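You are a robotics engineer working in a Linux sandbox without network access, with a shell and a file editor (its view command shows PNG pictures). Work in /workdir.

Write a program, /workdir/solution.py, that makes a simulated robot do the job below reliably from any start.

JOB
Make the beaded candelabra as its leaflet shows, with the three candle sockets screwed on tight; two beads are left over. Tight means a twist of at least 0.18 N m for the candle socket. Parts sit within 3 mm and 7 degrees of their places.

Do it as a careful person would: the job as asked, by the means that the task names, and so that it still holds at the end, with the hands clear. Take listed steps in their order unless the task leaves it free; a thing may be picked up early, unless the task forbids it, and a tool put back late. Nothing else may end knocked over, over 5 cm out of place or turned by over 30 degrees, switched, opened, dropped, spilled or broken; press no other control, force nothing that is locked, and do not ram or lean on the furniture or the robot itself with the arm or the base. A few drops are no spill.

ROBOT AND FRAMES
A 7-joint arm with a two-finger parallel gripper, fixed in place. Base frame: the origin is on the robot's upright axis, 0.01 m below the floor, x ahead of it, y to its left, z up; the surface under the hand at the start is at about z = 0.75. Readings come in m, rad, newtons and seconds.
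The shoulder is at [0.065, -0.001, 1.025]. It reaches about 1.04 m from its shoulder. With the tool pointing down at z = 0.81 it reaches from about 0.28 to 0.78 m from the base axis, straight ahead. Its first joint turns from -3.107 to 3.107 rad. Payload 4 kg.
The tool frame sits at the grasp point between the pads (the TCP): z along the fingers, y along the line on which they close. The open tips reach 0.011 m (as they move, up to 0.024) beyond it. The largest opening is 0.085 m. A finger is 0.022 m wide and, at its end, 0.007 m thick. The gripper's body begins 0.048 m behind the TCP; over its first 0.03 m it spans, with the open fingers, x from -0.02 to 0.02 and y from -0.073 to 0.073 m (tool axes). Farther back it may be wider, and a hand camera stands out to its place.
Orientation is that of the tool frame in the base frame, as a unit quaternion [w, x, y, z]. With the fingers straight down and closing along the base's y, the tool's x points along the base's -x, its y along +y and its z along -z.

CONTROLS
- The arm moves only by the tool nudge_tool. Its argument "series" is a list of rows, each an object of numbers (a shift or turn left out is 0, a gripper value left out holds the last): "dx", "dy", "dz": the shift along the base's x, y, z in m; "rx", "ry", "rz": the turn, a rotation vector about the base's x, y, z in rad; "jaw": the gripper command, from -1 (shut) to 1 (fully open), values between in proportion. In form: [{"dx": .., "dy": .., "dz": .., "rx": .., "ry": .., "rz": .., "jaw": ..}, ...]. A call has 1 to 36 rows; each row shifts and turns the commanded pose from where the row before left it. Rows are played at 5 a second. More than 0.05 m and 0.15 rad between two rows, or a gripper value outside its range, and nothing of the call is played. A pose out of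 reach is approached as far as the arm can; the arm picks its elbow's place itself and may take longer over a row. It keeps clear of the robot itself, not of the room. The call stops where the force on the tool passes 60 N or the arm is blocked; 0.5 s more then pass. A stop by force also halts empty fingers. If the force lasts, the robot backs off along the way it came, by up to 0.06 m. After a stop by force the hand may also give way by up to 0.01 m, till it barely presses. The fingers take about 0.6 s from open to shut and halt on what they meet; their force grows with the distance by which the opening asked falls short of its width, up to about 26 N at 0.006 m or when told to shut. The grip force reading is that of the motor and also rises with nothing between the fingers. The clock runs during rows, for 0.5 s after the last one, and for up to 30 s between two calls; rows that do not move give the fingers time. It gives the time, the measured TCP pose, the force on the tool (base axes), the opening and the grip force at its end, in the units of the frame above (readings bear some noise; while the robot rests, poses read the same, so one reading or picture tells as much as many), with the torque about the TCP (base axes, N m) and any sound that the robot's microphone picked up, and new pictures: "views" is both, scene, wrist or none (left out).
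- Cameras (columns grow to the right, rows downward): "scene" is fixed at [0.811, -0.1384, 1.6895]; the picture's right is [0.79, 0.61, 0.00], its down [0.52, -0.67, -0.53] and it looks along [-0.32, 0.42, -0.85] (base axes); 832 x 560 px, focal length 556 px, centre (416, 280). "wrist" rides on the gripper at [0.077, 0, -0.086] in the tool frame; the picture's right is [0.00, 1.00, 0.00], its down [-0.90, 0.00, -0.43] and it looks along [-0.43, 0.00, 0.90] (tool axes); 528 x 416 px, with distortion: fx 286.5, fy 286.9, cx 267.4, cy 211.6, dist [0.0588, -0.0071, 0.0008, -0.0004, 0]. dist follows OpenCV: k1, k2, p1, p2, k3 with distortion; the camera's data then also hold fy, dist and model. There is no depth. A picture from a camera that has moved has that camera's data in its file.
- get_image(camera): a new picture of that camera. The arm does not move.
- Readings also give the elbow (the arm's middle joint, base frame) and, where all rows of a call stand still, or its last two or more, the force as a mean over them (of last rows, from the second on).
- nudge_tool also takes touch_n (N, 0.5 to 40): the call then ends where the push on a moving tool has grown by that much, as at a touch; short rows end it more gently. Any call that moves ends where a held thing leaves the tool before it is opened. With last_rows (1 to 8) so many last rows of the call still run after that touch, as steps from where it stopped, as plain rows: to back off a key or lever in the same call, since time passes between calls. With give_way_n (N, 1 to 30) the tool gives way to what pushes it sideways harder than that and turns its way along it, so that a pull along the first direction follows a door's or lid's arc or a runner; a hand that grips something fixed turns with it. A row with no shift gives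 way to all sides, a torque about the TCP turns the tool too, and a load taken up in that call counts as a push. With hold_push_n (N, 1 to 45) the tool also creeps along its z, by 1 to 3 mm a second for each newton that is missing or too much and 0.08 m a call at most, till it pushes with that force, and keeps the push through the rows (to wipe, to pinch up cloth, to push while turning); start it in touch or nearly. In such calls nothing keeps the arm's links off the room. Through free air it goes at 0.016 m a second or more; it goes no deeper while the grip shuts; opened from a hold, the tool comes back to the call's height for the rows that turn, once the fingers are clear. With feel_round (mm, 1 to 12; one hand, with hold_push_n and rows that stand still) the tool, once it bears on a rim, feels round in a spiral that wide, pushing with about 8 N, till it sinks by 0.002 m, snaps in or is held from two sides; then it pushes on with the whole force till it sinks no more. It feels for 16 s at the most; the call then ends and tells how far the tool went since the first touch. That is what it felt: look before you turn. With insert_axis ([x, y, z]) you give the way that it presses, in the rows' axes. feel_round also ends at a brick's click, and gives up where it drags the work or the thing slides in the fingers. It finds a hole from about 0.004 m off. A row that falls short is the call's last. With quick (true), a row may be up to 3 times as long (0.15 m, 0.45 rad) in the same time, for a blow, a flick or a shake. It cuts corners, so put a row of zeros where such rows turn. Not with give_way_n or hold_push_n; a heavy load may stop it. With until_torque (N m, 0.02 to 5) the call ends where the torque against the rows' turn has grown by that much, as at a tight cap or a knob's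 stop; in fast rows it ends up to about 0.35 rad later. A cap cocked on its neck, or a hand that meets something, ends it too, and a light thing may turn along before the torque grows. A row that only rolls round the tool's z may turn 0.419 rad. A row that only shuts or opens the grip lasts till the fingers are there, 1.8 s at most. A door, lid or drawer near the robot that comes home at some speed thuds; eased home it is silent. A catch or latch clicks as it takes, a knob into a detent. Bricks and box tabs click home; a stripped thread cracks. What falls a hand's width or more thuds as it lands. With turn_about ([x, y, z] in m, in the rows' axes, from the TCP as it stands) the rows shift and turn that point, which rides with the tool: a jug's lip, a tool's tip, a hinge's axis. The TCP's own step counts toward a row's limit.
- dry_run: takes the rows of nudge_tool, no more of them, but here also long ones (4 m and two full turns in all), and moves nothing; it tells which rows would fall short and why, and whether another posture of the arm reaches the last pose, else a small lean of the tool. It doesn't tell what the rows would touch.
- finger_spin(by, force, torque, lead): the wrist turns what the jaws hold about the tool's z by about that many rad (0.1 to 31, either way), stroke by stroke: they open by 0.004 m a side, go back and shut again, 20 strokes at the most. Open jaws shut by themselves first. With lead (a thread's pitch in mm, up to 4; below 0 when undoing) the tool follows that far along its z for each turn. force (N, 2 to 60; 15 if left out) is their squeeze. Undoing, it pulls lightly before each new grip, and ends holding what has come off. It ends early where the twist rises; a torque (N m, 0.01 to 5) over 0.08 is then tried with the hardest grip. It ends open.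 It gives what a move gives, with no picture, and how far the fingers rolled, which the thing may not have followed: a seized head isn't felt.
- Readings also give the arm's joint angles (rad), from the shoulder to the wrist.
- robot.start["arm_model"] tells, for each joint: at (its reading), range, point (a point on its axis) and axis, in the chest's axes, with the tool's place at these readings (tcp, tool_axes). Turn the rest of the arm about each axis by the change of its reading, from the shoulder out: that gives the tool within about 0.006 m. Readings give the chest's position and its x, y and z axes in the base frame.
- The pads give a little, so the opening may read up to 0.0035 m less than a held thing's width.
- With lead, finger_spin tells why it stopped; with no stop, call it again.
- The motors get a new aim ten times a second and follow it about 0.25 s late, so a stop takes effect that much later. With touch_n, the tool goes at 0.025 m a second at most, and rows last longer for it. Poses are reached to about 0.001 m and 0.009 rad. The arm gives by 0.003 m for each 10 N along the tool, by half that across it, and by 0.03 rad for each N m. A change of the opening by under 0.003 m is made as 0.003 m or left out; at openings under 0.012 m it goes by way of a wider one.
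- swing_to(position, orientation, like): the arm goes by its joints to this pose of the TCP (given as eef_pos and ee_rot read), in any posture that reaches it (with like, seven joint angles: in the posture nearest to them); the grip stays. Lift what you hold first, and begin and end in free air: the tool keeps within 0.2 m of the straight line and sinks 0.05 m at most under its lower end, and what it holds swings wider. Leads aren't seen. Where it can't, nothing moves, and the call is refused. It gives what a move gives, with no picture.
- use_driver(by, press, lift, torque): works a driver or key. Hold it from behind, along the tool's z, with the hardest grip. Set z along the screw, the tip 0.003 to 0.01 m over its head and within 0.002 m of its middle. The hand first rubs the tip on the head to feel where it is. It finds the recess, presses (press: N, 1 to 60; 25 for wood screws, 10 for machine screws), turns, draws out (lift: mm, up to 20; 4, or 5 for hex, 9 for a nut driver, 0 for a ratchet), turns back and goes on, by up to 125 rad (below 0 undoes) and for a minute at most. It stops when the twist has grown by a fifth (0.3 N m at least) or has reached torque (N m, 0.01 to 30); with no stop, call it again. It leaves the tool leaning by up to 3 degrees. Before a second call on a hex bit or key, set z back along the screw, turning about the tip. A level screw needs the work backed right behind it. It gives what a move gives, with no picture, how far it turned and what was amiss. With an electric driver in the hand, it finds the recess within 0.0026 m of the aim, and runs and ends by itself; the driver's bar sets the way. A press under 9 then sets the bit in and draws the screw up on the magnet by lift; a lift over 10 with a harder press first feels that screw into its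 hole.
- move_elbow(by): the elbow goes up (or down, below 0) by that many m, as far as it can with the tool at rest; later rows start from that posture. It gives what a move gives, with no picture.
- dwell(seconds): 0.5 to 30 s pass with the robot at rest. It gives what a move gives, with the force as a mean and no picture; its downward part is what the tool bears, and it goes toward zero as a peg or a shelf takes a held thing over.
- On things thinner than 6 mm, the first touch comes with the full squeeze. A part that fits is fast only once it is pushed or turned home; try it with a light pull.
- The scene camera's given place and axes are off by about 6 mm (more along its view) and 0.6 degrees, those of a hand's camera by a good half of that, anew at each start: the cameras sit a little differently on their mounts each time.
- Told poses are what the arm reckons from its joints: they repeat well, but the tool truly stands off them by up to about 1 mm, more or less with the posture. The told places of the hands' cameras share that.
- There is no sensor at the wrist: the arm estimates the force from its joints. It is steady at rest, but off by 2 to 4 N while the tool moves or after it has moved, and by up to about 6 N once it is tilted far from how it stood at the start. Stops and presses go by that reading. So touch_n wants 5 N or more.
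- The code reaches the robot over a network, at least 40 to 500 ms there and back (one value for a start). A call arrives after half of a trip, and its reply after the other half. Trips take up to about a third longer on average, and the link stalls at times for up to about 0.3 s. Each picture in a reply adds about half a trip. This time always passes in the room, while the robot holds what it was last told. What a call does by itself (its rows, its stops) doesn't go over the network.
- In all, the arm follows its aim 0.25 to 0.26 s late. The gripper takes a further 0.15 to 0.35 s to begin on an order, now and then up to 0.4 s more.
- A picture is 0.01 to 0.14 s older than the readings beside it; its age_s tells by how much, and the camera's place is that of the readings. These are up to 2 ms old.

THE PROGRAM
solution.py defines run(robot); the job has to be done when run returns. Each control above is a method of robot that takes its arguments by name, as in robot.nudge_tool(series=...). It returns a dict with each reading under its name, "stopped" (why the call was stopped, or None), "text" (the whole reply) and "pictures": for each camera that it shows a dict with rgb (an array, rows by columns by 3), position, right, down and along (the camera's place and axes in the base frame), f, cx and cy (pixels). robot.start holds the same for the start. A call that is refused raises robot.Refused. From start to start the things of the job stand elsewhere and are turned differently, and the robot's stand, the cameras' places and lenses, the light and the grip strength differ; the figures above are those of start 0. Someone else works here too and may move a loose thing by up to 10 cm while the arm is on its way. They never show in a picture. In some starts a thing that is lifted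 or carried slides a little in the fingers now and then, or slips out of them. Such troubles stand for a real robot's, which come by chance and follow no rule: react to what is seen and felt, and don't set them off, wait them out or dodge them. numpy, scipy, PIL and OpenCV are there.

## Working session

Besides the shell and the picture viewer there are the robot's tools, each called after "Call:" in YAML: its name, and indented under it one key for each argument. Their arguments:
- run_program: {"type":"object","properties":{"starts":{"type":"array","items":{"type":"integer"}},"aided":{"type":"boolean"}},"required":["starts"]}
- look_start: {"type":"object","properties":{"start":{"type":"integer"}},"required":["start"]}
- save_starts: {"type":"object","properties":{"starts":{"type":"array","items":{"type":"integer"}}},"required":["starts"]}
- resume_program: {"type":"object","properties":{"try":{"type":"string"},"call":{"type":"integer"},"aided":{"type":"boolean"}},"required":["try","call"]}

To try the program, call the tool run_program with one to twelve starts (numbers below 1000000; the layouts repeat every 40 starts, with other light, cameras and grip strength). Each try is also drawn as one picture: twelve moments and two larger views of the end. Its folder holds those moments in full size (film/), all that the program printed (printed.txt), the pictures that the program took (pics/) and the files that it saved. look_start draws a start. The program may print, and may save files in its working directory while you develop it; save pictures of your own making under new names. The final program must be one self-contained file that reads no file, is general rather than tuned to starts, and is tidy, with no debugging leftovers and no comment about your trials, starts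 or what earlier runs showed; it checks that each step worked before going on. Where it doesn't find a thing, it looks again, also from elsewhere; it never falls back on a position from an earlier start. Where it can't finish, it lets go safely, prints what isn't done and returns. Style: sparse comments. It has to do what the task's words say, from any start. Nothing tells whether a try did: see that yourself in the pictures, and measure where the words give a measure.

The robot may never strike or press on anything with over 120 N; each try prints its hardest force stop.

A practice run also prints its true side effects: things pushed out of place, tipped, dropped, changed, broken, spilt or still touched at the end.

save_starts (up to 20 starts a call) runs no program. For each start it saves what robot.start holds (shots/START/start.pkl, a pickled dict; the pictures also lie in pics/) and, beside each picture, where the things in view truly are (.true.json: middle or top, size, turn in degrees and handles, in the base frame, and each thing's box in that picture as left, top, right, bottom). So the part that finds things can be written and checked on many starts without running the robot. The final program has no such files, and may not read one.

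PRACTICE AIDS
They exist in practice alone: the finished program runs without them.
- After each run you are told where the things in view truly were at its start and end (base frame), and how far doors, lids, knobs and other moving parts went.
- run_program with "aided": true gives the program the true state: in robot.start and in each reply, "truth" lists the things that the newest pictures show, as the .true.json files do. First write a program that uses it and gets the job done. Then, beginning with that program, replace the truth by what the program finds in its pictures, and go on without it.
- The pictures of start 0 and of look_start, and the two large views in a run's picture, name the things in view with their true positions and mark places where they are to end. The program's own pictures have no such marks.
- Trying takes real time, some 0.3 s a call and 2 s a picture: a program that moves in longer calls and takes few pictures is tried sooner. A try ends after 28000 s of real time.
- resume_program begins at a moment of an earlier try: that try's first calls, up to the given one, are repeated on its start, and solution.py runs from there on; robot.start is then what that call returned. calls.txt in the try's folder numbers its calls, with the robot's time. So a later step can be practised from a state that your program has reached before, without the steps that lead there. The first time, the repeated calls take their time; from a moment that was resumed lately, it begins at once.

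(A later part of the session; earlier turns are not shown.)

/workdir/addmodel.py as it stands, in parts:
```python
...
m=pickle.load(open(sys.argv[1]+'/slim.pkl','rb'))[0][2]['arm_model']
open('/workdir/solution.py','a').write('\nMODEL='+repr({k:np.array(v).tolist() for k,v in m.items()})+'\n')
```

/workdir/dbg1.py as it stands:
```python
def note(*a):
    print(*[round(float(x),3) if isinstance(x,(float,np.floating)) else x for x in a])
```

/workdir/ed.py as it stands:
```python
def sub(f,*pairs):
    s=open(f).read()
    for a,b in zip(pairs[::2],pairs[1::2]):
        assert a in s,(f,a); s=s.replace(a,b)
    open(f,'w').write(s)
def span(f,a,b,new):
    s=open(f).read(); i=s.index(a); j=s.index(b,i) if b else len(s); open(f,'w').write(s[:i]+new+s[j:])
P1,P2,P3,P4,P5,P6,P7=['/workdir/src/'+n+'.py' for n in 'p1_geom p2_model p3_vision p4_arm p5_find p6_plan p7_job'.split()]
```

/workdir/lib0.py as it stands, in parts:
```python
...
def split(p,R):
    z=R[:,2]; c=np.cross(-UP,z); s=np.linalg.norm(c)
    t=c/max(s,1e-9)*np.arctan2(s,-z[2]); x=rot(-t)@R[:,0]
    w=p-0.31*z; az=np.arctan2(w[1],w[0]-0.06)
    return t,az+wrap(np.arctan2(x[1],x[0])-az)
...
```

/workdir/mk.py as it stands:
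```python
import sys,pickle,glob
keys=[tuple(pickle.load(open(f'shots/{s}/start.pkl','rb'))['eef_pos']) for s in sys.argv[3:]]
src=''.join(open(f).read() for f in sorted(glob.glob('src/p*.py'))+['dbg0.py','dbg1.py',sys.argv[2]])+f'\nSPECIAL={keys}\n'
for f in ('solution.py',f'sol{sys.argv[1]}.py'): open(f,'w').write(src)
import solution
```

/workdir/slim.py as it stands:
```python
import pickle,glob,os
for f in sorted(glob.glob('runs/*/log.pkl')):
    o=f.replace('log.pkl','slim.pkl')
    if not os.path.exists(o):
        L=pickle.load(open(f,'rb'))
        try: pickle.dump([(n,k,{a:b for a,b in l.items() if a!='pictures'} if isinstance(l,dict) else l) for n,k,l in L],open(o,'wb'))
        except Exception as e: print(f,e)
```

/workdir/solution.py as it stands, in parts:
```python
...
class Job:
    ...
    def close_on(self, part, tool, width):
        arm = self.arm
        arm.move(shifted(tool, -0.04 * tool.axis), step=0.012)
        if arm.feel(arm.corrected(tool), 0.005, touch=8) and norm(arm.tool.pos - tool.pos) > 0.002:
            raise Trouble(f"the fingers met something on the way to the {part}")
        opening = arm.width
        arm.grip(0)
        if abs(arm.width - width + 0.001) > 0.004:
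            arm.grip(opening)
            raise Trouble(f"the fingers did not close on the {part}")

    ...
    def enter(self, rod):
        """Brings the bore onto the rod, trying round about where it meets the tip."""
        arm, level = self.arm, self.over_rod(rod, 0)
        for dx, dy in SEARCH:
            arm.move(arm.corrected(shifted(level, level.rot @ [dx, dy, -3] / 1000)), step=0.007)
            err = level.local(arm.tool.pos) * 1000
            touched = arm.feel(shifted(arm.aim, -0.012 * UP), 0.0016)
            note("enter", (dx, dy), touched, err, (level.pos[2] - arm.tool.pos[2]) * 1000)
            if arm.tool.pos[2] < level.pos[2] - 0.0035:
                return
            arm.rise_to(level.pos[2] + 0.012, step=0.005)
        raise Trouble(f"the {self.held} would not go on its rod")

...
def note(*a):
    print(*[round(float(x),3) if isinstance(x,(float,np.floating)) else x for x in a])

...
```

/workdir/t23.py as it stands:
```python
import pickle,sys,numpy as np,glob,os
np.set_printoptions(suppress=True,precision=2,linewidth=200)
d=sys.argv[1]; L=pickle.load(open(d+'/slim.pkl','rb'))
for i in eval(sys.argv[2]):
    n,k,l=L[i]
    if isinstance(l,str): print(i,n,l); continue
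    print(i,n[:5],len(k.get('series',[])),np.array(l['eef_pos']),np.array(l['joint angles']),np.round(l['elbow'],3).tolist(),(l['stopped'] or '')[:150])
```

Call:
resume_program:
  try: "018_start19"
  call: 562
  aided: true

```text
start 19: the program ran to its end; ended at 2071 s after 393 calls; force stops 0; side effects: none; picture: runs/028_start19/film.png
truly, at the start (base frame, m): teal saucer bead middle [0.182, 0.629, 0.763], turned 130.0 degrees; pink ball bead middle [0.347, 0.558, 0.771], turned 73.0 degrees; cream barrel bead middle [0.054, 0.507, 0.774], turned -88.0 degrees; drip pan middle [0.645, 0.245, 0.761], turned -151.0 degrees; purple barrel bead middle [0.128, 0.519, 0.774], turned -58.0 degrees; cream saucer bead middle [0.138, 0.44, 0.763], turned -46.0 degrees; teal ball bead middle [0.308, 0.598, 0.771], turned -46.0 degrees; pink saucer bead middle [0.218, 0.571, 0.763], turned 169.0 degrees; cream ball bead middle [0.289, 0.49, 0.771], turned -95.0 degrees; drip pan middle [0.662, 0.052, 0.757], turned 148.0 degrees; teal saucer bead middle [0.195, 0.492, 0.763], turned -46.0 degrees; pink ball bead middle [0.247, 0.648, 0.771], turned -16.0 degrees; cream barrel bead middle [0.16, 0.385, 0.774], turned 16.0 degrees; drip pan middle [0.54, 0.155, 0.761], turned -99.0 degrees; candle socket middle [0.456, 0.175, 0.769], turned 6.0 degrees; candle socket middle [0.436, 0.257, 0.769], turned 61.0 degrees
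truly, at the end (base frame, m): teal saucer bead middle [0.493, 0.302, 0.785], turned -34.0 degrees; pink ball bead middle [0.376, 0.425, 0.81], turned 49.0 degrees; cream barrel bead middle [0.493, 0.301, 0.845], turned -120.0 degrees; drip pan middle [0.435, 0.363, 0.919], turned -153.0 degrees; purple barrel bead middle [0.435, 0.363, 0.796], turned -111.0 degrees; cream saucer bead middle [0.435, 0.363, 0.823], turned 17.0 degrees; teal ball bead middle [0.434, 0.364, 0.848], turned -89.0 degrees; pink saucer bead middle [0.434, 0.363, 0.872], turned -125.0 degrees; cream ball bead middle [0.434, 0.364, 0.897], turned -26.0 degrees; drip pan middle [0.493, 0.301, 0.87], turned 100.0 degrees; teal saucer bead middle [0.377, 0.425, 0.785], turned -94.0 degrees; pink ball bead middle [0.493, 0.301, 0.81], turned -41.0 degrees; cream barrel bead middle [0.376, 0.426, 0.845], turned -21.0 degrees; drip pan middle [0.376, 0.426, 0.87], turned 23.0 degrees; candle socket middle [0.376, 0.426, 0.887], turned -36.0 degrees; candle socket middle [0.434, 0.364, 0.936], turned -88.0 degrees
```

```bash
cd /workdir; grep -v "^  #" runs/028*/printed.txt | cut -c1-170 | tail -32; python slim.py >/dev/null; grep -n "^plan\|^enter" -A1 runs/028*/printed.txt | cut -c1-60
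```

```text
mat 0.575 [0.396 0.336 0.75 ]
leaflet 0.43 [-0.073  0.197 -0.01 ] -0.03
tray 0.385 [0.544 0.206 0.   ] [ 0. -0.  0.]
base [0.71 0.71 0.36 0.71 0.71 0.71 0.71 0.71 0.71] [0.    0.045 0.   ]
    gold socket 0.867 [ 0.082 -0.027  0.013] [-0.469 -0.882  0.042] 1
calibrated [2.429 0.222 4.046 1.335 2.037 1.022] [0.402 0.332 0.755] [0.435 0.363 0.755]
sighted [-0.191  0.04  -0.204] [0.99, 0.98, 0.97, 0.85, 0.9, 0.87]
===== 1 gold socket
confirm gold socket [0.014 0.687 0.364] [-0.477 -0.879  0.003] [0.96, 0.88]
plan gold socket [ 0.082 -0.026  0.013] [ 0.22   0.406 -0.887] 0.045 0.014 (array([ 0.22 , -0.   ,  0.014]), 1.57)
confirm gold socket [ 0.16  -0.032 -0.217] [-0.476 -0.879  0.011] [0.97, 0.85, 0.94]
confirm gold socket [ 1.015  0.84  -1.121] [ 0.033 -0.999  0.019] [0.98, 0.83]
plan gold socket [0.22  0.001 0.013] [-0.024  0.717 -0.697] 0.045 0.05 (array([ 0.22 , -0.   ,  0.019]), 0.01)
confirm gold socket [-0.112 -0.004  0.004] [ 0.031 -0.999  0.02 ] [0.97, 0.84, 0.92]
plan gold socket [ 0.22  -0.     0.018] [ 0.  0. -1.] 0.045 0.03 None
confirm gold socket [-0.108  0.636  0.031] [-0.  0.  1.] [0.86, 0.89]
closed [-0.202  0.454 15.506] [-0.26   0.841 15.505]
in hand [0.129 0.033 0.095] 0.008 0.734
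rod [ 0.105  0.089 -0.   ] 0.805
enter (0, 0) True [ 0.239 -0.337 -2.744] 6.455
twists [0.352]
twists [0.352 0.334]
twists [0.352 0.334 0.326]
sighted [-0.207  0.209  0.116] [0.99, 0.98, 0.97, 0.87, 0.92, 0.9]
gap gold socket 0.787 [0.034 0.07  0.338]
real time 1544
                                                                                                                                                                          
63:plan gold socket [ 0.082 -0.026  0.013] [ 0.22   0.406 -0
64-  #54 nudge 1  t=1546.8 p=[0.4312, 0.2389, 0.8403] F=[-1.
--
90:plan gold socket [0.22  0.001 0.013] [-0.024  0.717 -0.69
91-  #78 nudge 5  t=1597.4 p=[0.5578, 0.1145, 0.8239] F=[-1.
--
103:plan gold socket [ 0.22  -0.     0.018] [ 0.  0. -1.] 0.
104-  #89 nudge 12  t=1621.6 p=[0.5622, 0.1466, 0.8494] F=[-
--
126:enter (0, 0) True [ 0.239 -0.337 -2.744] 6.455
127-  #107 finge 0 {'by': 20, 'lead': 1.25, 'torque': 0.15} 
```

```bash
cd /workdir && python t23.py runs/028_start19 'range(54,72)'; python t29.py 'runs/028*' 400; cat src/p3_vision.py src/p5_find.py
```

```text
54 nudge 1 [0.43 0.24 0.84] [ 0.58  0.48  0.15  2.05 -0.51  0.45 -2.07] [0.226, 0.103, 1.397] 
55 nudge 11 [0.42 0.24 0.86] [ 0.07  0.45 -0.43  2.12 -0.26  0.35 -0.81] [0.242, 0.006, 1.404] 
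56 nudge 10 [0.42 0.23 0.87] [-0.25  0.52 -0.77  2.21  0.27  0.19  0.09] [0.257, -0.057, 1.392] 
57 move_ 0 [0.42 0.23 0.87] [-0.04  0.44 -0.49  2.21 -0.53  0.22  0.86] [0.237, -0.014, 1.407] 
58 nudge 3 [0.42 0.22 0.84] [-0.15  0.56 -0.61  2.27 -0.37  0.04  1.11] [0.275, -0.039, 1.384] 
59 move_ 0 [0.42 0.22 0.84] [ 0.24  0.46 -0.09  2.28 -1.42  0.28  2.12] [0.244, 0.04, 1.401] 
60 nudge 1 [0.42 0.22 0.84] [ 0.24  0.47 -0.09  2.28 -1.42  0.28  2.12] [0.244, 0.04, 1.401] 
61 nudge 2 [0.43 0.23 0.82] [ 0.24  0.53 -0.13  2.27 -1.61  0.25  2.31] [0.267, 0.044, 1.389] 
62 nudge 8 [0.43 0.24 0.78] [ 0.36  0.64 -0.    2.25 -1.95  0.33  2.62] [0.297, 0.083, 1.362] 
63 nudge 1 [0.43 0.24 0.78] [ 0.36  0.64 -0.    2.25 -1.95  0.33  2.62] [0.297, 0.083, 1.362] 
64 nudge 4 [0.43 0.24 0.85] [ 0.34  0.45 -0.03  2.21 -1.23  0.31  1.87] [0.234, 0.056, 1.404] 
65 nudge 22 [0.55 0.16 0.8 ] [ 0.14  0.81  0.17  1.66 -0.82  0.89  2.17] [0.362, 0.036, 1.316] 
66 nudge 8 [0.56 0.16 0.78] [ 0.12  0.83  0.14  1.67 -0.84  0.85  2.21] [0.371, 0.032, 1.307] 
67 nudge 1 [0.56 0.16 0.78] [ 0.12  0.83  0.14  1.67 -0.84  0.85  2.21] [0.371, 0.032, 1.307] 
68 nudge 4 [0.56 0.13 0.84] [ 0.1   0.74  0.2   1.65 -0.78  0.98  2.17] [0.343, 0.022, 1.335] 
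69 nudge 6 [0.54 0.18 0.85] [ 0.67  0.79  0.5   1.41 -0.28  1.15  1.47] [0.299, 0.183, 1.319] 
70 move_ 0 [0.54 0.18 0.85] [ 0.62  0.77  0.39  1.41 -0.2   1.14  1.41] [0.305, 0.166, 1.324] 
71 nudge 2 [0.55 0.19 0.84] [ 0.75  0.83  0.46  1.38 -0.12  1.09  1.25] [0.293, 0.208, 1.307] 
028 19 g23 | r25.1 29(2)

# ---------------------------------------------------------------- pictures

# hue range in degrees, and the saturations over which a colour sets in, once the mat is balanced to grey
COLOURS = {"teal": (155, 200, 0.2, 0.55), "purple": (255, 295, 0.14, 0.38), "pink": (320, 360, 0.14, 0.36),
           "orange": (15, 35, 0.4, 0.7), "gold": (24, 66, 0.26, 0.5), "gleam": (24, 75, 0.24, 0.46),
           "cream": (30, 70, 0.06, 0.14)}


def sample(image, px):
    px = np.asarray(px, np.float32)
    if px.ndim == 2:
        return sample(image, px[None])[0] if len(px) else np.zeros((0,) + image.shape[2:])
    return cv2.remap(image, px[..., 0], px[..., 1], cv2.INTER_LINEAR)


def fill_hull(mask, px, value=1):
    corners = cv2.convexHull(np.round(np.clip(px, -4000, 4000) * 16).astype(np.int32))
    cv2.fillConvexPoly(mask, corners, value, shift=4)


class Mount:
    """What is learnt about a camera: its offset from the told pose and its white balance."""

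    def __init__(self):
        self.offset = np.zeros(6)
        self.gain = np.ones(3, np.float32)


class View:
    def __init__(self, picture, mount, tool=None, width=None):
        self.rgb, self.mount, self.tool, self.width = picture["rgb"], mount, tool, width
        self.told_pos = np.array(picture["position"])
        self.told_rot = rot(rotvec(np.column_stack([picture[k] for k in ("right", "down", "along")])))
        self.focal = np.array([picture["f"], picture.get("fy", picture["f"])])
        self.centre = np.array([picture["cx"], picture["cy"]]) - 0.5
        self.dist = np.array(picture.get("dist", np.zeros(5)))
        self.jitter = np.zeros(6)
        self.refresh()

    def place(self):
        offset = self.mount.offset + self.jitter
        self.pos, self.rot = self.told_pos + self.told_rot @ offset[:3], self.told_rot @ rot(offset[3:])

    def refresh(self):
        self.place()
        image = cv2.GaussianBlur(self.rgb.astype(np.float32) * self.mount.gain, (0, 0), 0.6)
        self.hsv = cv2.cvtColor(image, cv2.COLOR_RGB2HSV)
        self.image = image @ np.float32([[0.33, 1.2, 0.6], [0.33, -1.2, 0.6], [0.33, 0, -1.2]])
        self.tints = {}
        self.hide([])

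    def project(self, points):
        local = (points - self.pos) @ self.rot
        x, y = np.moveaxis(local[..., :2] / np.maximum(local[..., 2:], 1e-3), -1, 0)
        k1, k2, p1, p2, k3 = self.dist
        r2 = np.minimum(x * x + y * y, 2.0)
        scale = 1 + r2 * (k1 + r2 * (k2 + r2 * k3)) + np.clip(2 * p1 * y + 2 * p2 * x, -0.1, 0.1)
        return np.stack([x * scale + p2 * r2, y * scale + p1 * r2], -1) * self.focal + self.centre

    def tint(self, colour):
        """How surely each pixel has this colour, from 0 to 1."""
        if colour not in self.tints:
            low, high, pale, rich = COLOURS[colour]
            hue, saturation, value = np.moveaxis(self.hsv, -1, 0)
            if colour == "gleam":
                saturation = saturation * np.interp(self.rgb.max(2), (130, 210), (1, 3))
            if colour == "cream":
                saturation = np.minimum(saturation, 0.42 - saturation)
            tint = np.clip((saturation - pale) / (rich - pale), 0, 1) * (hue >= low) * (hue <= high) * (value > 18)
            if colour == "gleam":
                tint = np.maximum(tint, np.interp(self.rgb.min(2), (200, 220), (0, 0.5)))
            self.tints[colour] = tint.astype(np.float32)
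        return self.tints[colour]

    def hide(self, bodies):
        """Leaves the fingers and these bodies out of all measurements."""
        pieces = [body.world(piece) for body in bodies for piece in body.shape.pieces]
        if self.tool is not None:
            pieces += [self.tool.world(piece) for piece in finger_pieces(self.width)]
        free = np.ones(self.rgb.shape[:2], np.uint8)
        for piece in pieces:
            fill_hull(free, self.project(piece), 0)
        self.free = cv2.erode(free, np.ones((7, 7), np.uint8), borderValue=0).astype(np.float32)

    def sees(self, px):
        return sample(self.free, px) > 0.99


def outline(body, view, count=60):
    """Points on the body's silhouette, with their outward normals in the picture."""
    hulls = []
    for piece in body.shape.pieces:
        points = body.world(piece)
        flat = (points - view.pos) @ view.rot
        flat = (flat[:, :2] / np.maximum(flat[:, 2:], 1e-3) * view.focal).astype(np.float32)
        order = cv2.convexHull(flat, returnPoints=False)[:, 0]
        order = np.r_[order, order[0]]
        hulls.append((points[order], flat[order]))
    lengths = [np.r_[0, np.cumsum(norm(np.diff(flat, axis=0), axis=1))] for _, flat in hulls]
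    spacing = np.clip(max(length[-1] for length in lengths) / count, 2, 5)
    spots, normals = [], []
    for (points, flat), length in zip(hulls, lengths):
        at = np.linspace(0, length[-1], int(np.clip(length[-1] / spacing, 8, 400)), endpoint=False)

        def along(values, shift=0.0):
            return np.column_stack([np.interp((at + shift) % length[-1], length, v) for v in values.T])

        keep, here = np.ones(len(at), bool), along(flat)
        for _, other in hulls:
            if other is not flat:
                keep &= [cv2.pointPolygonTest(other, tuple(p), False) < 0 for p in here]
        tangent = view.project(along(points, 0.7)) - view.project(along(points, -0.7))
        spots.append(along(points)[keep])
        normals.append((tangent[:, ::-1] * [1, -1] / (norm(tangent, axis=1)[:, None] + 1e-9))[keep])
    return np.vstack(spots), np.vstack(normals)


def hole_outline(body, view):
    for radius, height, facing in body.shape.holes:
        if facing * unit(view.pos - body.pos) @ body.axis > 0.45:
            points = body.world(lathe([(radius, height)], count=20))
            px = view.project(points)
            tangent = np.roll(px, facing, 0) - np.roll(px, -facing, 0)
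            return points, tangent[:, ::-1] * [1, -1] / (norm(tangent, axis=1)[:, None] + 1e-9)
    return np.zeros((0, 3)), np.zeros((0, 2))


OUTLINE, HOLE, ALL_EDGES = (outline,), (hole_outline,), (outline, hole_outline)


def find_edges(view, px, normals, reach, colour):
    """Offset along each normal to the edge of a region of this colour (or of a dark one), and its weight."""
    steps = np.arange(-reach - 2.5, reach + 2.6, 0.5)
    line = px[:, None] + steps[:, None] * normals[:, None]
    side = (normals[:, ::-1] * [1, -1])[:, None]
    profile = sum(sample(view.image, line + k * side) for k in (-0.8, 0, 0.8)) / 3
    slope = np.gradient(profile, 0.5, axis=1)
    if colour in COLOURS:
        strength = norm(slope, axis=2)
        tints = view.tint("gleam" if colour == "gold" else colour)
        tint = (sample(tints, line + 0.8 * side) + sample(tints, line - 0.8 * side)) / 2
        inside, outside = np.maximum(tint[:, :-10], tint[:, 2:-8]), np.minimum(tint[:, 10:], tint[:, 8:-2])
        gate = np.clip(2 * (inside - outside), 0.03 * inside, 1)
    else:
        strength = np.maximum(slope[..., 0], 0)
        gate = np.clip(2 - norm(profile[:, 1:-9, 1:], axis=2) / 15, colour == "hole", 1)
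    before, middle, after = strength[:, 4:-6], strength[:, 5:-5], strength[:, 6:-4]
    merit = np.sqrt(middle) * gate * (middle >= before) * (middle > after) * np.exp(-0.5 * (steps[5:-5] / reach) ** 2)
    best = np.arange(len(px)), merit.argmax(1)
    a, b, c = before[best], middle[best], after[best]
    offset = steps[5:-5][best[1]] + np.clip(0.25 * (a - c) / np.minimum(a - 2 * b + c, -1e-6), -0.5, 0.5)
    return offset, np.clip((b - 2) / 8, 0, 1) * np.minimum(gate[best], 1) * (merit[best] > 0)


def observe(body, view, reach, edges):
    """Edge measurements of a body: points, pixel gradients, offsets in pixels and weights."""
    found = [(np.zeros((0, 3)), np.zeros((0, 3)), np.zeros(0), np.zeros(0))]
    for edge in edges:
        points, normals = edge(body, view)
        colour = body.colour if edge is outline else "hole"
        px = view.project(points)
        seen = view.sees(px)
        if seen.any():
            points, normals, px = points[seen], normals[seen], px[seen]
            gradient = ((view.project(points + 1e-4 * np.eye(3)[:, None]) - px) * normals).sum(2).T / 1e-4
            found.append((points, gradient) + find_edges(view, px, normals, reach, colour))
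    return [np.concatenate(column) for column in zip(*found)]


def adjust(bodies, views, reaches, freedom, calibrate=False, edges=ALL_EDGES):
    """Fits body poses to the edges in the views, and with calibrate the camera mount as well.

    freedom holds the expected error of each pose: shift and turn in the base frame, as six deviations
    or as a covariance matrix."""
    size = 6 * len(bodies)
    freedom = np.asarray(freedom, float)
    stiffness = np.linalg.inv(np.diag(freedom ** 2) if freedom.ndim == 1 else freedom)
    camera = np.r_[np.repeat([4e-3, 8e-3] if calibrate else [1e-7, 1e-7], 3),
                   np.tile(np.repeat([4e-4, 1e-3] if calibrate else [1e-7, 1e-7], 3), len(views))]
    prior = np.diag(np.r_[np.zeros(size), camera ** -2.0])
    prior[:size, :size] = np.kron(np.eye(len(bodies)), stiffness)
    moved = np.zeros(len(prior))
    if calibrate:
        moved[size:] = np.concatenate([views[0].mount.offset] + [view.jitter for view in views])
    for reach in reaches:
        blocks = []
        for j, view in enumerate(views):
            for i, body in enumerate(bodies):
                points, gradient, offset, weight = observe(body, view, reach, edges)
                if len(points):
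                    own = np.hstack([gradient, np.cross(points - body.pos, gradient)])
                    eye = -np.hstack([gradient @ view.rot, np.cross(points - view.pos, gradient) @ view.rot])
                    index = np.r_[6 * i:6 * i + 6, size:size + 6, size + 6 * j + 6:size + 6 * j + 12]
                    blocks.append((index, np.hstack([own, eye, eye]), offset, weight))
        step = np.zeros(len(prior))
        for scale in (reach, reach / 2, reach / 4, reach / 4):
            matrix, vector = prior.copy(), -prior @ moved
            for index, jacobian, offset, weight in blocks:
                trust = weight / (1 + ((offset - jacobian @ step[index]) / scale) ** 2) ** 2 / 0.7 ** 2
                matrix[np.ix_(index, index)] += (jacobian.T * trust) @ jacobian
                vector[index] += (jacobian.T * trust) @ offset
            step = np.linalg.solve(matrix, vector)
        moved += step
        for body, change in zip(bodies, step.reshape(-1, 6)):
            body.pos, body.rot = body.pos + change[:3], rot(change[3:]) @ body.rot
        if calibrate:
            views[0].mount.offset = moved[size:size + 6].copy()
            for view, jitter in zip(views, moved[size + 6:].reshape(-1, 6)):
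                view.jitter = jitter.copy()
                view.place()


def support(body, views, slack=1.0, edges=ALL_EDGES):
    """The share of the body's visible edges that the pictures confirm."""
    found = [observe(body, view, 2 * slack + 1, edges)[2:] for view in views]
    offset, weight = (np.concatenate(column) for column in zip(*found))
    return np.sum(np.sqrt(weight) * np.exp(-0.5 * (offset / slack) ** 2)) / max(len(weight), 25)

# ---------------------------------------------------------------- finding things

FIXED = 1e-6


def plane(frame, xs, ys, z=0.0):
    """Grid of points in a body's frame, indexed by x and y."""
    return frame.world(np.stack(np.broadcast_arrays(xs[:, None], ys[None], z), -1))


def brightness(view, points):
    """Log brightness at the points, and whether they are in sight."""
    px = view.project(points)
    return np.log(sample(view.image, px)[..., 0] + 12), view.sees(px)


def match_outline(shape, views, frame, xs, ys, yaws, pattern, contrast):
    """Best place for a level outline; pattern gives the expected shade by the distance from it, in cells."""
    cell = xs[1] - xs[0]
    middle, half = shape.bounds[0]
    points = plane(frame, xs, ys, middle[2] + half[2])
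    field, count = 0, 0
    for view in views:
        light, seen = brightness(view, points)
        slope = np.array(np.gradient(ndimage.gaussian_filter(light, 0.8)))
        seen = ndimage.binary_erosion(seen, iterations=2)
        field, count = field + seen * slope / (norm(slope, axis=0) + contrast), count + seen
    field = field / np.maximum(count, 1)
    sinks = -np.gradient(field[0], axis=0) - np.gradient(field[1], axis=1)
    reach = int(norm(half[:2]) / cell) + 5
    x, y = np.mgrid[-reach:reach + 1, -reach:reach + 1] * cell
    best = -1.0, None
    for yaw in yaws:
        c, s = np.cos(yaw), np.sin(yaw)
        template = pattern(shape.plan_distance(c * x + s * y, c * y - s * x) / cell)
        score = cv2.filter2D(sinks, -1, template, borderType=cv2.BORDER_CONSTANT)
        score /= norm(np.gradient(template), axis=0).sum()
        if score.max() > best[0]:
            i, j = np.unravel_index(score.argmax(), score.shape)
            best = score.max(), frame.carry(Body(shape, "dark", [xs[i], ys[j], 0], rot(yaw * UP)))
    return best


def dark_inside(cells):
    return np.tanh(cells) - 1


def bright_line(cells):
    return np.exp(-0.5 * cells ** 2)


def find_mat(views, height):
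    grid = np.arange(-1.2, 1.2, 0.012)
    score, mat = match_outline(MAT, views, pose(height * UP, np.eye(3)), grid, grid, np.arange(0, np.pi, 0.04),
                               dark_inside, 0.06)
    if mat.pos @ mat.rot[:, 1] < 0:
        mat.rot = rot(np.pi * UP) @ mat.rot
    note("mat", score, mat.pos)
    return mat if score > 0.2 else None


def find_base(views, mat, built):
    guess = match_outline(BASE, views, mat, np.arange(-0.36, 0.36, 0.003), np.arange(-0.2, 0.24, 0.003),
                          np.arange(-1.56, 1.57, 0.04), dark_inside, 0.02)[1]
    for view in views:
        view.hide([guess.carry(part) for part in built])
    trials = [guess.carry(Body(FOOT, "dark", [0, y, 0], rot(yaw * UP)))
              for y, yaw in product((-0.012, 0, 0.012), (-0.14, 0, 0.14))]
    for foot in trials:
        adjust([foot], views, [12, 8, 5, 3, 2], [0.01, 0.01, 0.0003, FIXED, FIXED, 0.1])
    foot = max(trials, key=lambda trial: support(trial, views))
    note("base", np.array([support(t, views) for t in trials]).round(2), mat.local(foot.pos))
    return Body(BASE, "dark", foot.pos, foot.rot) if support(foot, views) > 0.35 else None


def find_tray(views, mat):
    score, tray = match_outline(TRAY, views, mat, np.arange(0.38, 0.85, 0.002), np.arange(-0.25, 0.55, 0.002),
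                                np.arange(-0.3, 0.31, 0.02), bright_line, 0.01)
    note("tray", score, mat.local(tray.pos), rotvec(mat.rot.T @ tray.rot))
    return tray if score > 0.08 else None


def find_leaflet(views, mat):
    """The leaning plane on which the print looks the same from all sides."""
    cell = 0.003
    xs, heights = np.arange(-0.4, 0.4, cell), np.arange(0.01, 0.2, cell)

    def trial(y, yaw, blur):
        frame = mat.carry(Body(LEAFLET, None, [0, y, -MAT_THICKNESS], rot(yaw * UP) @ rot([-LEAFLET_LEAN, 0, 0])))
        points = plane(pose(frame.pos, frame.rot[:, [0, 2, 1]]), xs, heights)
        prints = []
        for light, seen in (brightness(view, points) for view in views):
            detail = cv2.GaussianBlur(light, (0, 0), blur) - cv2.GaussianBlur(light, (0, 0), 2 * blur)
            prints.append(np.tanh(detail / 0.08) * ndimage.minimum_filter(seen, int(6 * blur)))
        agreement = (np.sum(prints, 0) ** 2 - np.sum(np.square(prints), 0)).mean(1)
        return agreement.mean(), y, yaw, frame, agreement

    def search(ys, yaws, blur):
        return max((trial(y, yaw, blur) for y in ys for yaw in yaws), key=lambda found: found[0])

    _, y, yaw, _, _ = search(np.arange(0.15, 0.36, 0.015), np.arange(-0.4, 0.41, 0.08), 2.0)
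    score, _, _, leaflet, agreement = search(y + np.arange(-4, 5) * 0.003, yaw + np.arange(-4, 5) * 0.015, 0.7)
    printed = np.minimum(ndimage.maximum_filter(agreement, 5), score)
    window = ndimage.gaussian_filter(ndimage.uniform_filter(printed, int(0.42 / cell), mode="constant"), 3)
    leaflet.pos = leaflet.world([xs[window.argmax()], 0, 0])
    note("leaflet", score, mat.local(leaflet.pos), yaw_of(mat.rot.T @ leaflet.rot[:, 0]))
    return leaflet if score > 0.05 else None


def balance(views, mat):
    """Sets the camera's white balance so that the mat comes out grey."""
    points = plane(mat, np.linspace(-0.33, 0.33, 60), np.linspace(-0.13, 0.13, 24))
    colours = np.vstack([sample(view.rgb, view.project(points))[view.sees(view.project(points))] + 1.0
                         for view in views])
    views[0].mount.gain = 1 / np.median(colours / colours.mean(1, keepdims=True), 0).astype(np.float32)
    for view in views:
        view.refresh()


def ground(floor, points):
    """Height of the highest level surface under the points."""
    return np.max([(level.pos[2] + level.shape.points[:, 2].max()) * (level.plan_distance(points) < 0)
                   for level in floor], 0)


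def tilt(body):
    return np.arccos(np.clip(body.axis[2], -1, 1))


def resting(shape, colour, place, axis, floor):
    body = Body(shape, colour, place, rot(arc(UP, axis)))
    body.pos[2] += ground(floor, body.pos) - body.world(shape.points)[:, 2].min()
    return body


def ball_axis(ball, views):
    """The direction in which a ball shows its dark bore."""
    index = np.arange(400) + 0.5
    axes = np.column_stack([np.cos(2.4 * index), np.sin(2.4 * index), index / np.sqrt(400 ** 2 - index ** 2)])
    axes /= norm(axes, axis=1)[:, None]
    frames = Rotation.from_rotvec([arc(UP, axis) for axis in axes]).as_matrix()
    spots = np.einsum("aij,pj->api", frames, lathe([(2, 15), (7.5, 15.5)], count=8))
    total, count = 0, 0.5
    for view in views:
        for end in (-1, 1):
            light, seen = brightness(view, ball.pos + end * spots)
            seen = seen.all(1) & (end * axes @ unit(view.pos - ball.pos) > 0.4)
            total = total + seen * np.tanh((light[:, 8:] - light[:, :8]) / 0.4).mean(1)
            count = count + seen
    return axes[np.argmax(total / count)]


def hollowness(socket, views):
    """How much the socket's top looks like its cup, whose inside is redder than its rim."""
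    total, count = 0.0, 0.05
    points = socket.world(lathe([(7, 18.5), (12, 18.5)], count=16))
    for view in views:
        px, facing = view.project(points), unit(view.pos - points[0]) @ socket.axis - 0.3
        if facing > 0 and view.sees(px).all():
            red, green, _ = sample(view.rgb, px).T + 8.0
            inner, rim = np.median(np.log(red / green).reshape(2, -1), 1)
            total, count = total + facing * (inner - rim - 0.1), count + facing
    return total / count


def flipped(body):
    return Body(body.shape, body.colour, body.pos, body.rot * [1, -1, -1])


def attitudes(shape):
    lying = [heading(yaw) for yaw in np.arange(6) * np.pi / 6]
    leaning = [unit(UP + 0.4 * heading(yaw)) for yaw in np.arange(4) * np.pi / 2]
    return {BALL: [UP], SAUCER: [UP], BARREL: [UP] + lying, SOCKET: [UP] + lying, PAN: [UP] + leaning}[shape]


def refine(body, views, floor):
    """Fits a part's pose; one that can only be standing flat is set exactly upright."""
    adjust([body], views, [4, 2], [0.004, 0.004, 0.004, 0.15, 0.15, 0.15])
    if body.colour != "gold" and body.axis[2] < 0:
        body.rot = body.rot * [1, -1, -1]
    at_edge = any(-0.002 < level.plan_distance(body.pos) < body.shape.radius for level in floor)
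    if tilt(body) < (0.06 if at_edge else 0.2):
        body.rot = np.eye(3)
        adjust([body], views, [3, 2], [0.004, 0.004, 0.002, FIXED, FIXED, FIXED])
    return body


def recognise(shape, colour, place, views, floor):
    """The pose of such a part near this place that agrees best with the views."""
    scale = np.median([view.focal[0] / norm(view.pos - place) for view in views]) / 1000
    trials = [resting(shape, colour, place, axis, floor) for axis in attitudes(shape)]
    for body in trials:
        turn = FIXED if shape is BALL else 0.15
        adjust([body], views, [9 * scale, 5 * scale, 3 * scale], [0.01, 0.01, 0.004, turn, turn, 0.3], edges=OUTLINE)
    body = max(trials, key=lambda trial: support(trial, views, 1.2 * scale, OUTLINE))
    if shape is SOCKET:
        return refine(max(body, flipped(body), key=lambda trial: hollowness(trial, views)), views, floor)
    if shape is BALL:
        other = Body(shape, colour, body.pos, rot(arc(UP, ball_axis(body, views))))
    elif shape is PAN:
        other = flipped(body)
    else:
        return refine(body, views, floor)
    margin = support(refine(other, views, floor), views) - support(refine(body, views, floor), views)
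    return other if margin > 0.08 else body


def find_parts(kit, views, mat, floor, fixtures, margin):
    """The loose parts on the mat and within a margin round it, at most as many of a kind as the kit holds."""
    cell = 0.003
    points = plane(mat, np.arange(-MAT_HALF[0] - margin, MAT_HALF[0] + margin, cell),
                   np.arange(-MAT_HALF[1] - 0.06, MAT_HALF[1] + margin, cell))
    points[..., 2] = ground(floor, points) + 0.011
    pixels = [view.project(points) for view in views]
    seen = [view.sees(px) for view, px in zip(views, pixels)]
    open_floor = (np.min([fixture.distance(points) for fixture in fixtures], 0) > 0.005) & (sum(seen) > 1)
    apart = np.hypot(*np.mgrid[-14:15, -14:15]) * cell
    found = []
    for colour, shape in kit:
        share = sum(sample(view.tint(colour), px) * sight for view, px, sight in zip(views, pixels, seen))
        radius = max(shape.radius, 0.016)
        disc, ring = apart < radius, abs(apart - radius - 0.008) < 0.004
        response = cv2.filter2D(share / np.maximum(sum(seen), 2), -1, disc / disc.sum() - ring / ring.sum())
        peaks = (response == ndimage.maximum_filter(response, 9)) & (response > 0.2)
        for place in points[peaks & ndimage.binary_erosion(open_floor)]:
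            body = recognise(shape, colour, place, [v for v in views if v.sees(v.project(place[None]))[0]], floor)
            found.append((support(body, views), body))
    parts, left = [], Counter(kit)
    for score, body in sorted(found, key=lambda pair: -pair[0]):
        if all(norm(body.pos - part.pos) > max(body.shape.radius, part.shape.radius, 0.024) for part in parts):
            if 0.35 < score < 0.6 or (score > 0.35 and (tilt(body) > 0 or not left[body.colour, body.shape])): note("   ", body, score, mat.local(body.pos), body.axis, left[body.colour, body.shape])
            if score > 0.4 and left[body.colour, body.shape]:
                left[body.colour, body.shape] -= 1
                parts.append(body)
    return parts


def presence(part, view):
    """How much of the part's place shows its colour; 1 where the view can't tell."""
    px = view.project(part.world(0.7 * part.shape.points[::7]))
    if norm(view.pos - part.pos) > 0.3 or not view.sees(px).all():
        return 1.0
    return sample(view.tint("gleam" if part.colour == "gold" else part.colour), px).mean()


def seat_gap(seat, top, views):
    """How far above its seat such a part is seen on the rod, or None if it isn't there."""
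    edges = HOLE if seat.shape is SOCKET else OUTLINE
    trials = [shifted(seat, gap * UP) for gap in np.arange(0, top - seat.pos[2] + seat.shape.height / 2, 0.005)]
    for part in trials:
        adjust([part], views, [4, 2], [1e-4, 1e-4, 0.003, FIXED, FIXED, FIXED], edges=edges)
    scores = [support(part, views, 1.5, edges) for part in trials]
    note("gap", seat, max(scores), (trials[np.argmax(scores)].pos - seat.pos) * 1000)
    return trials[np.argmax(scores)].pos[2] - seat.pos[2] if max(scores) > 0.5 else None


def sits_true(held, view):
    """Whether a part still lies in the fingers as it was taken."""
    part = view.tool.carry(held)
    aside = unit(np.cross(part.pos - view.pos, view.tool.rot[:, 1]))
    freedom = np.diag(np.repeat([1e-4, 0.05], 3) ** 2)
    freedom[:3, :3] += 0.003 ** 2 * np.outer(aside, aside)
    adjust([part], [view], [5, 3, 2], freedom)
    now = view.tool.relative(part)
    note("in hand", (now.pos - held.pos) * 1000, angle(now.axis, held.axis), support(part, [view], 1.5))
    return norm(now.pos - held.pos) < 0.0015 and angle(now.axis, held.axis) < 0.11 and support(part, [view], 1.5) > 0.35
```

```bash
cd /workdir && cat > fin.py <<'EOF'
import glob,re
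s=''.join(open(f).read() for f in sorted(glob.glob('src/p*.py')))
L=[l for l in s.split('\n') if 'note(' not in l and not re.match(r'\s*(before = (space\.base|part)\.copy\(\)|err = )',l)]
s='\n'.join(L).replace('touched = arm.feel','arm.feel')
s=re.sub(r'\n+(# -{20,})',r'\n\n\n\1',s)
compile(s,'solution.py','exec'); open('solution.py','w').write(s)
print(len(s.split('\n')),'lines; longest',max(map(len,s.split('\n'))))
import ast,collections
names=collections.Counter(re.findall(r'[A-Za-z_]\w*',s))
for n in ast.walk(ast.parse(s)):
    for x in ([n.name] if isinstance(n,(ast.FunctionDef,ast.ClassDef)) else [n.id] if isinstance(n,ast.Name) and isinstance(n.ctx,ast.Store) else [n.attr] if isinstance(n,ast.Attribute) and isinstance(n.ctx,ast.Store) else [a.name for a in n.names] if isinstance(n,ast.ImportFrom) else []):
        if names[x]==1: print('unused',x)
EOF
python fin.py; python -m pyflakes solution.py 2>&1 | head -3; python -c "import solution"; cp solution.py final_a.py; df -h /workdir | tail -1; sed -n '/def tighten/,/def restore_spares/p' solution.py
```

```text
1565 lines; longest 120
unused run
unused __str__
python3.13: No module named pyflakes
/dev/vda        252G   11G   71G  13% /
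    def tighten(self):
        """Turns the socket on in small steps with the hardest grip; gives the most twist that it withstood."""
        arm, height = self.arm, self.arm.aim.pos[2]
        place = np.r_[arm.aim.pos[:2], self.space.base.world(SEATS[self.done].pos)[2] + ROD_GRIP]
        arm.move(*[pose(place, downward(yaw_of(place - arm.shoulder) + turn)) for turn in (0, 1.4)])
        idle = np.mean([arm.twist() for _ in range(22)][-10:])
        arm.grip(0)
        twists, most = [], 0
        while len(twists) < 60 and most < FIRM:
            twists.append(arm.twist() - idle)
            most = max(most, sum(twists[-10:]) / 10)
        arm.grip(2 * SOCKET.radius + 0.011)
        arm.rise_to(height)
        return most

    def screw_on(self, rod):
        """Runs the socket down its thread and tightens it, several times over if the fingers slip on it."""
        self.held, twists = None, []
        for _ in range(8):
            if self.arm.spin(by=20, lead=THREAD_PITCH, torque=SNUG):
                twists.append(self.tighten())
                if twists[-1] >= FIRM or (len(twists) > 2 and min(twists[-2:]) > TIGHT):
                    return
        self.doubtful.add(rod)

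    def mount_next(self):
        (rod, colour, shape), space = STEPS[self.done], self.space
        gap = None
        if self.attempt or not self.done:
            gap = self.survey()
            self.bring_forward()
        if gap is None:
            self.fetch((colour, shape))
            self.carry(self.over_rod(rod, 0.03), self.over_rod(rod, 0.015))
            self.check_aim(rod)
            self.enter(rod)
            gap = (self.arm.tool.world(self.held.pos) - space.base.world(SEATS[self.done].pos))[2]
        elif shape is SOCKET or gap > SEATED:
            self.take_on_rod(rod, gap)
        else:
            return
        space.threaded = SEATS[:self.done + 1]
        if shape is SOCKET:
            self.screw_on(rod)
        else:
            self.slide_on(rod, shape, gap)
        self.arm.rise_to(self.rod_tip(rod)[2] + 0.08)
        self.check_seat()

    def restore_spares(self):
```

```bash
cd /workdir && python - <<'EOF'
from ed import *
sub(P7,"        self.held, twists = None, []\n","        self.held, twists = None, []\n        self.doubtful.discard(rod)\n")
EOF
python fin.py; cp solution.py final_a.py; python mk.py 029 exp4.py
```

```text
1566 lines; longest 120
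unused run
unused __str__
```

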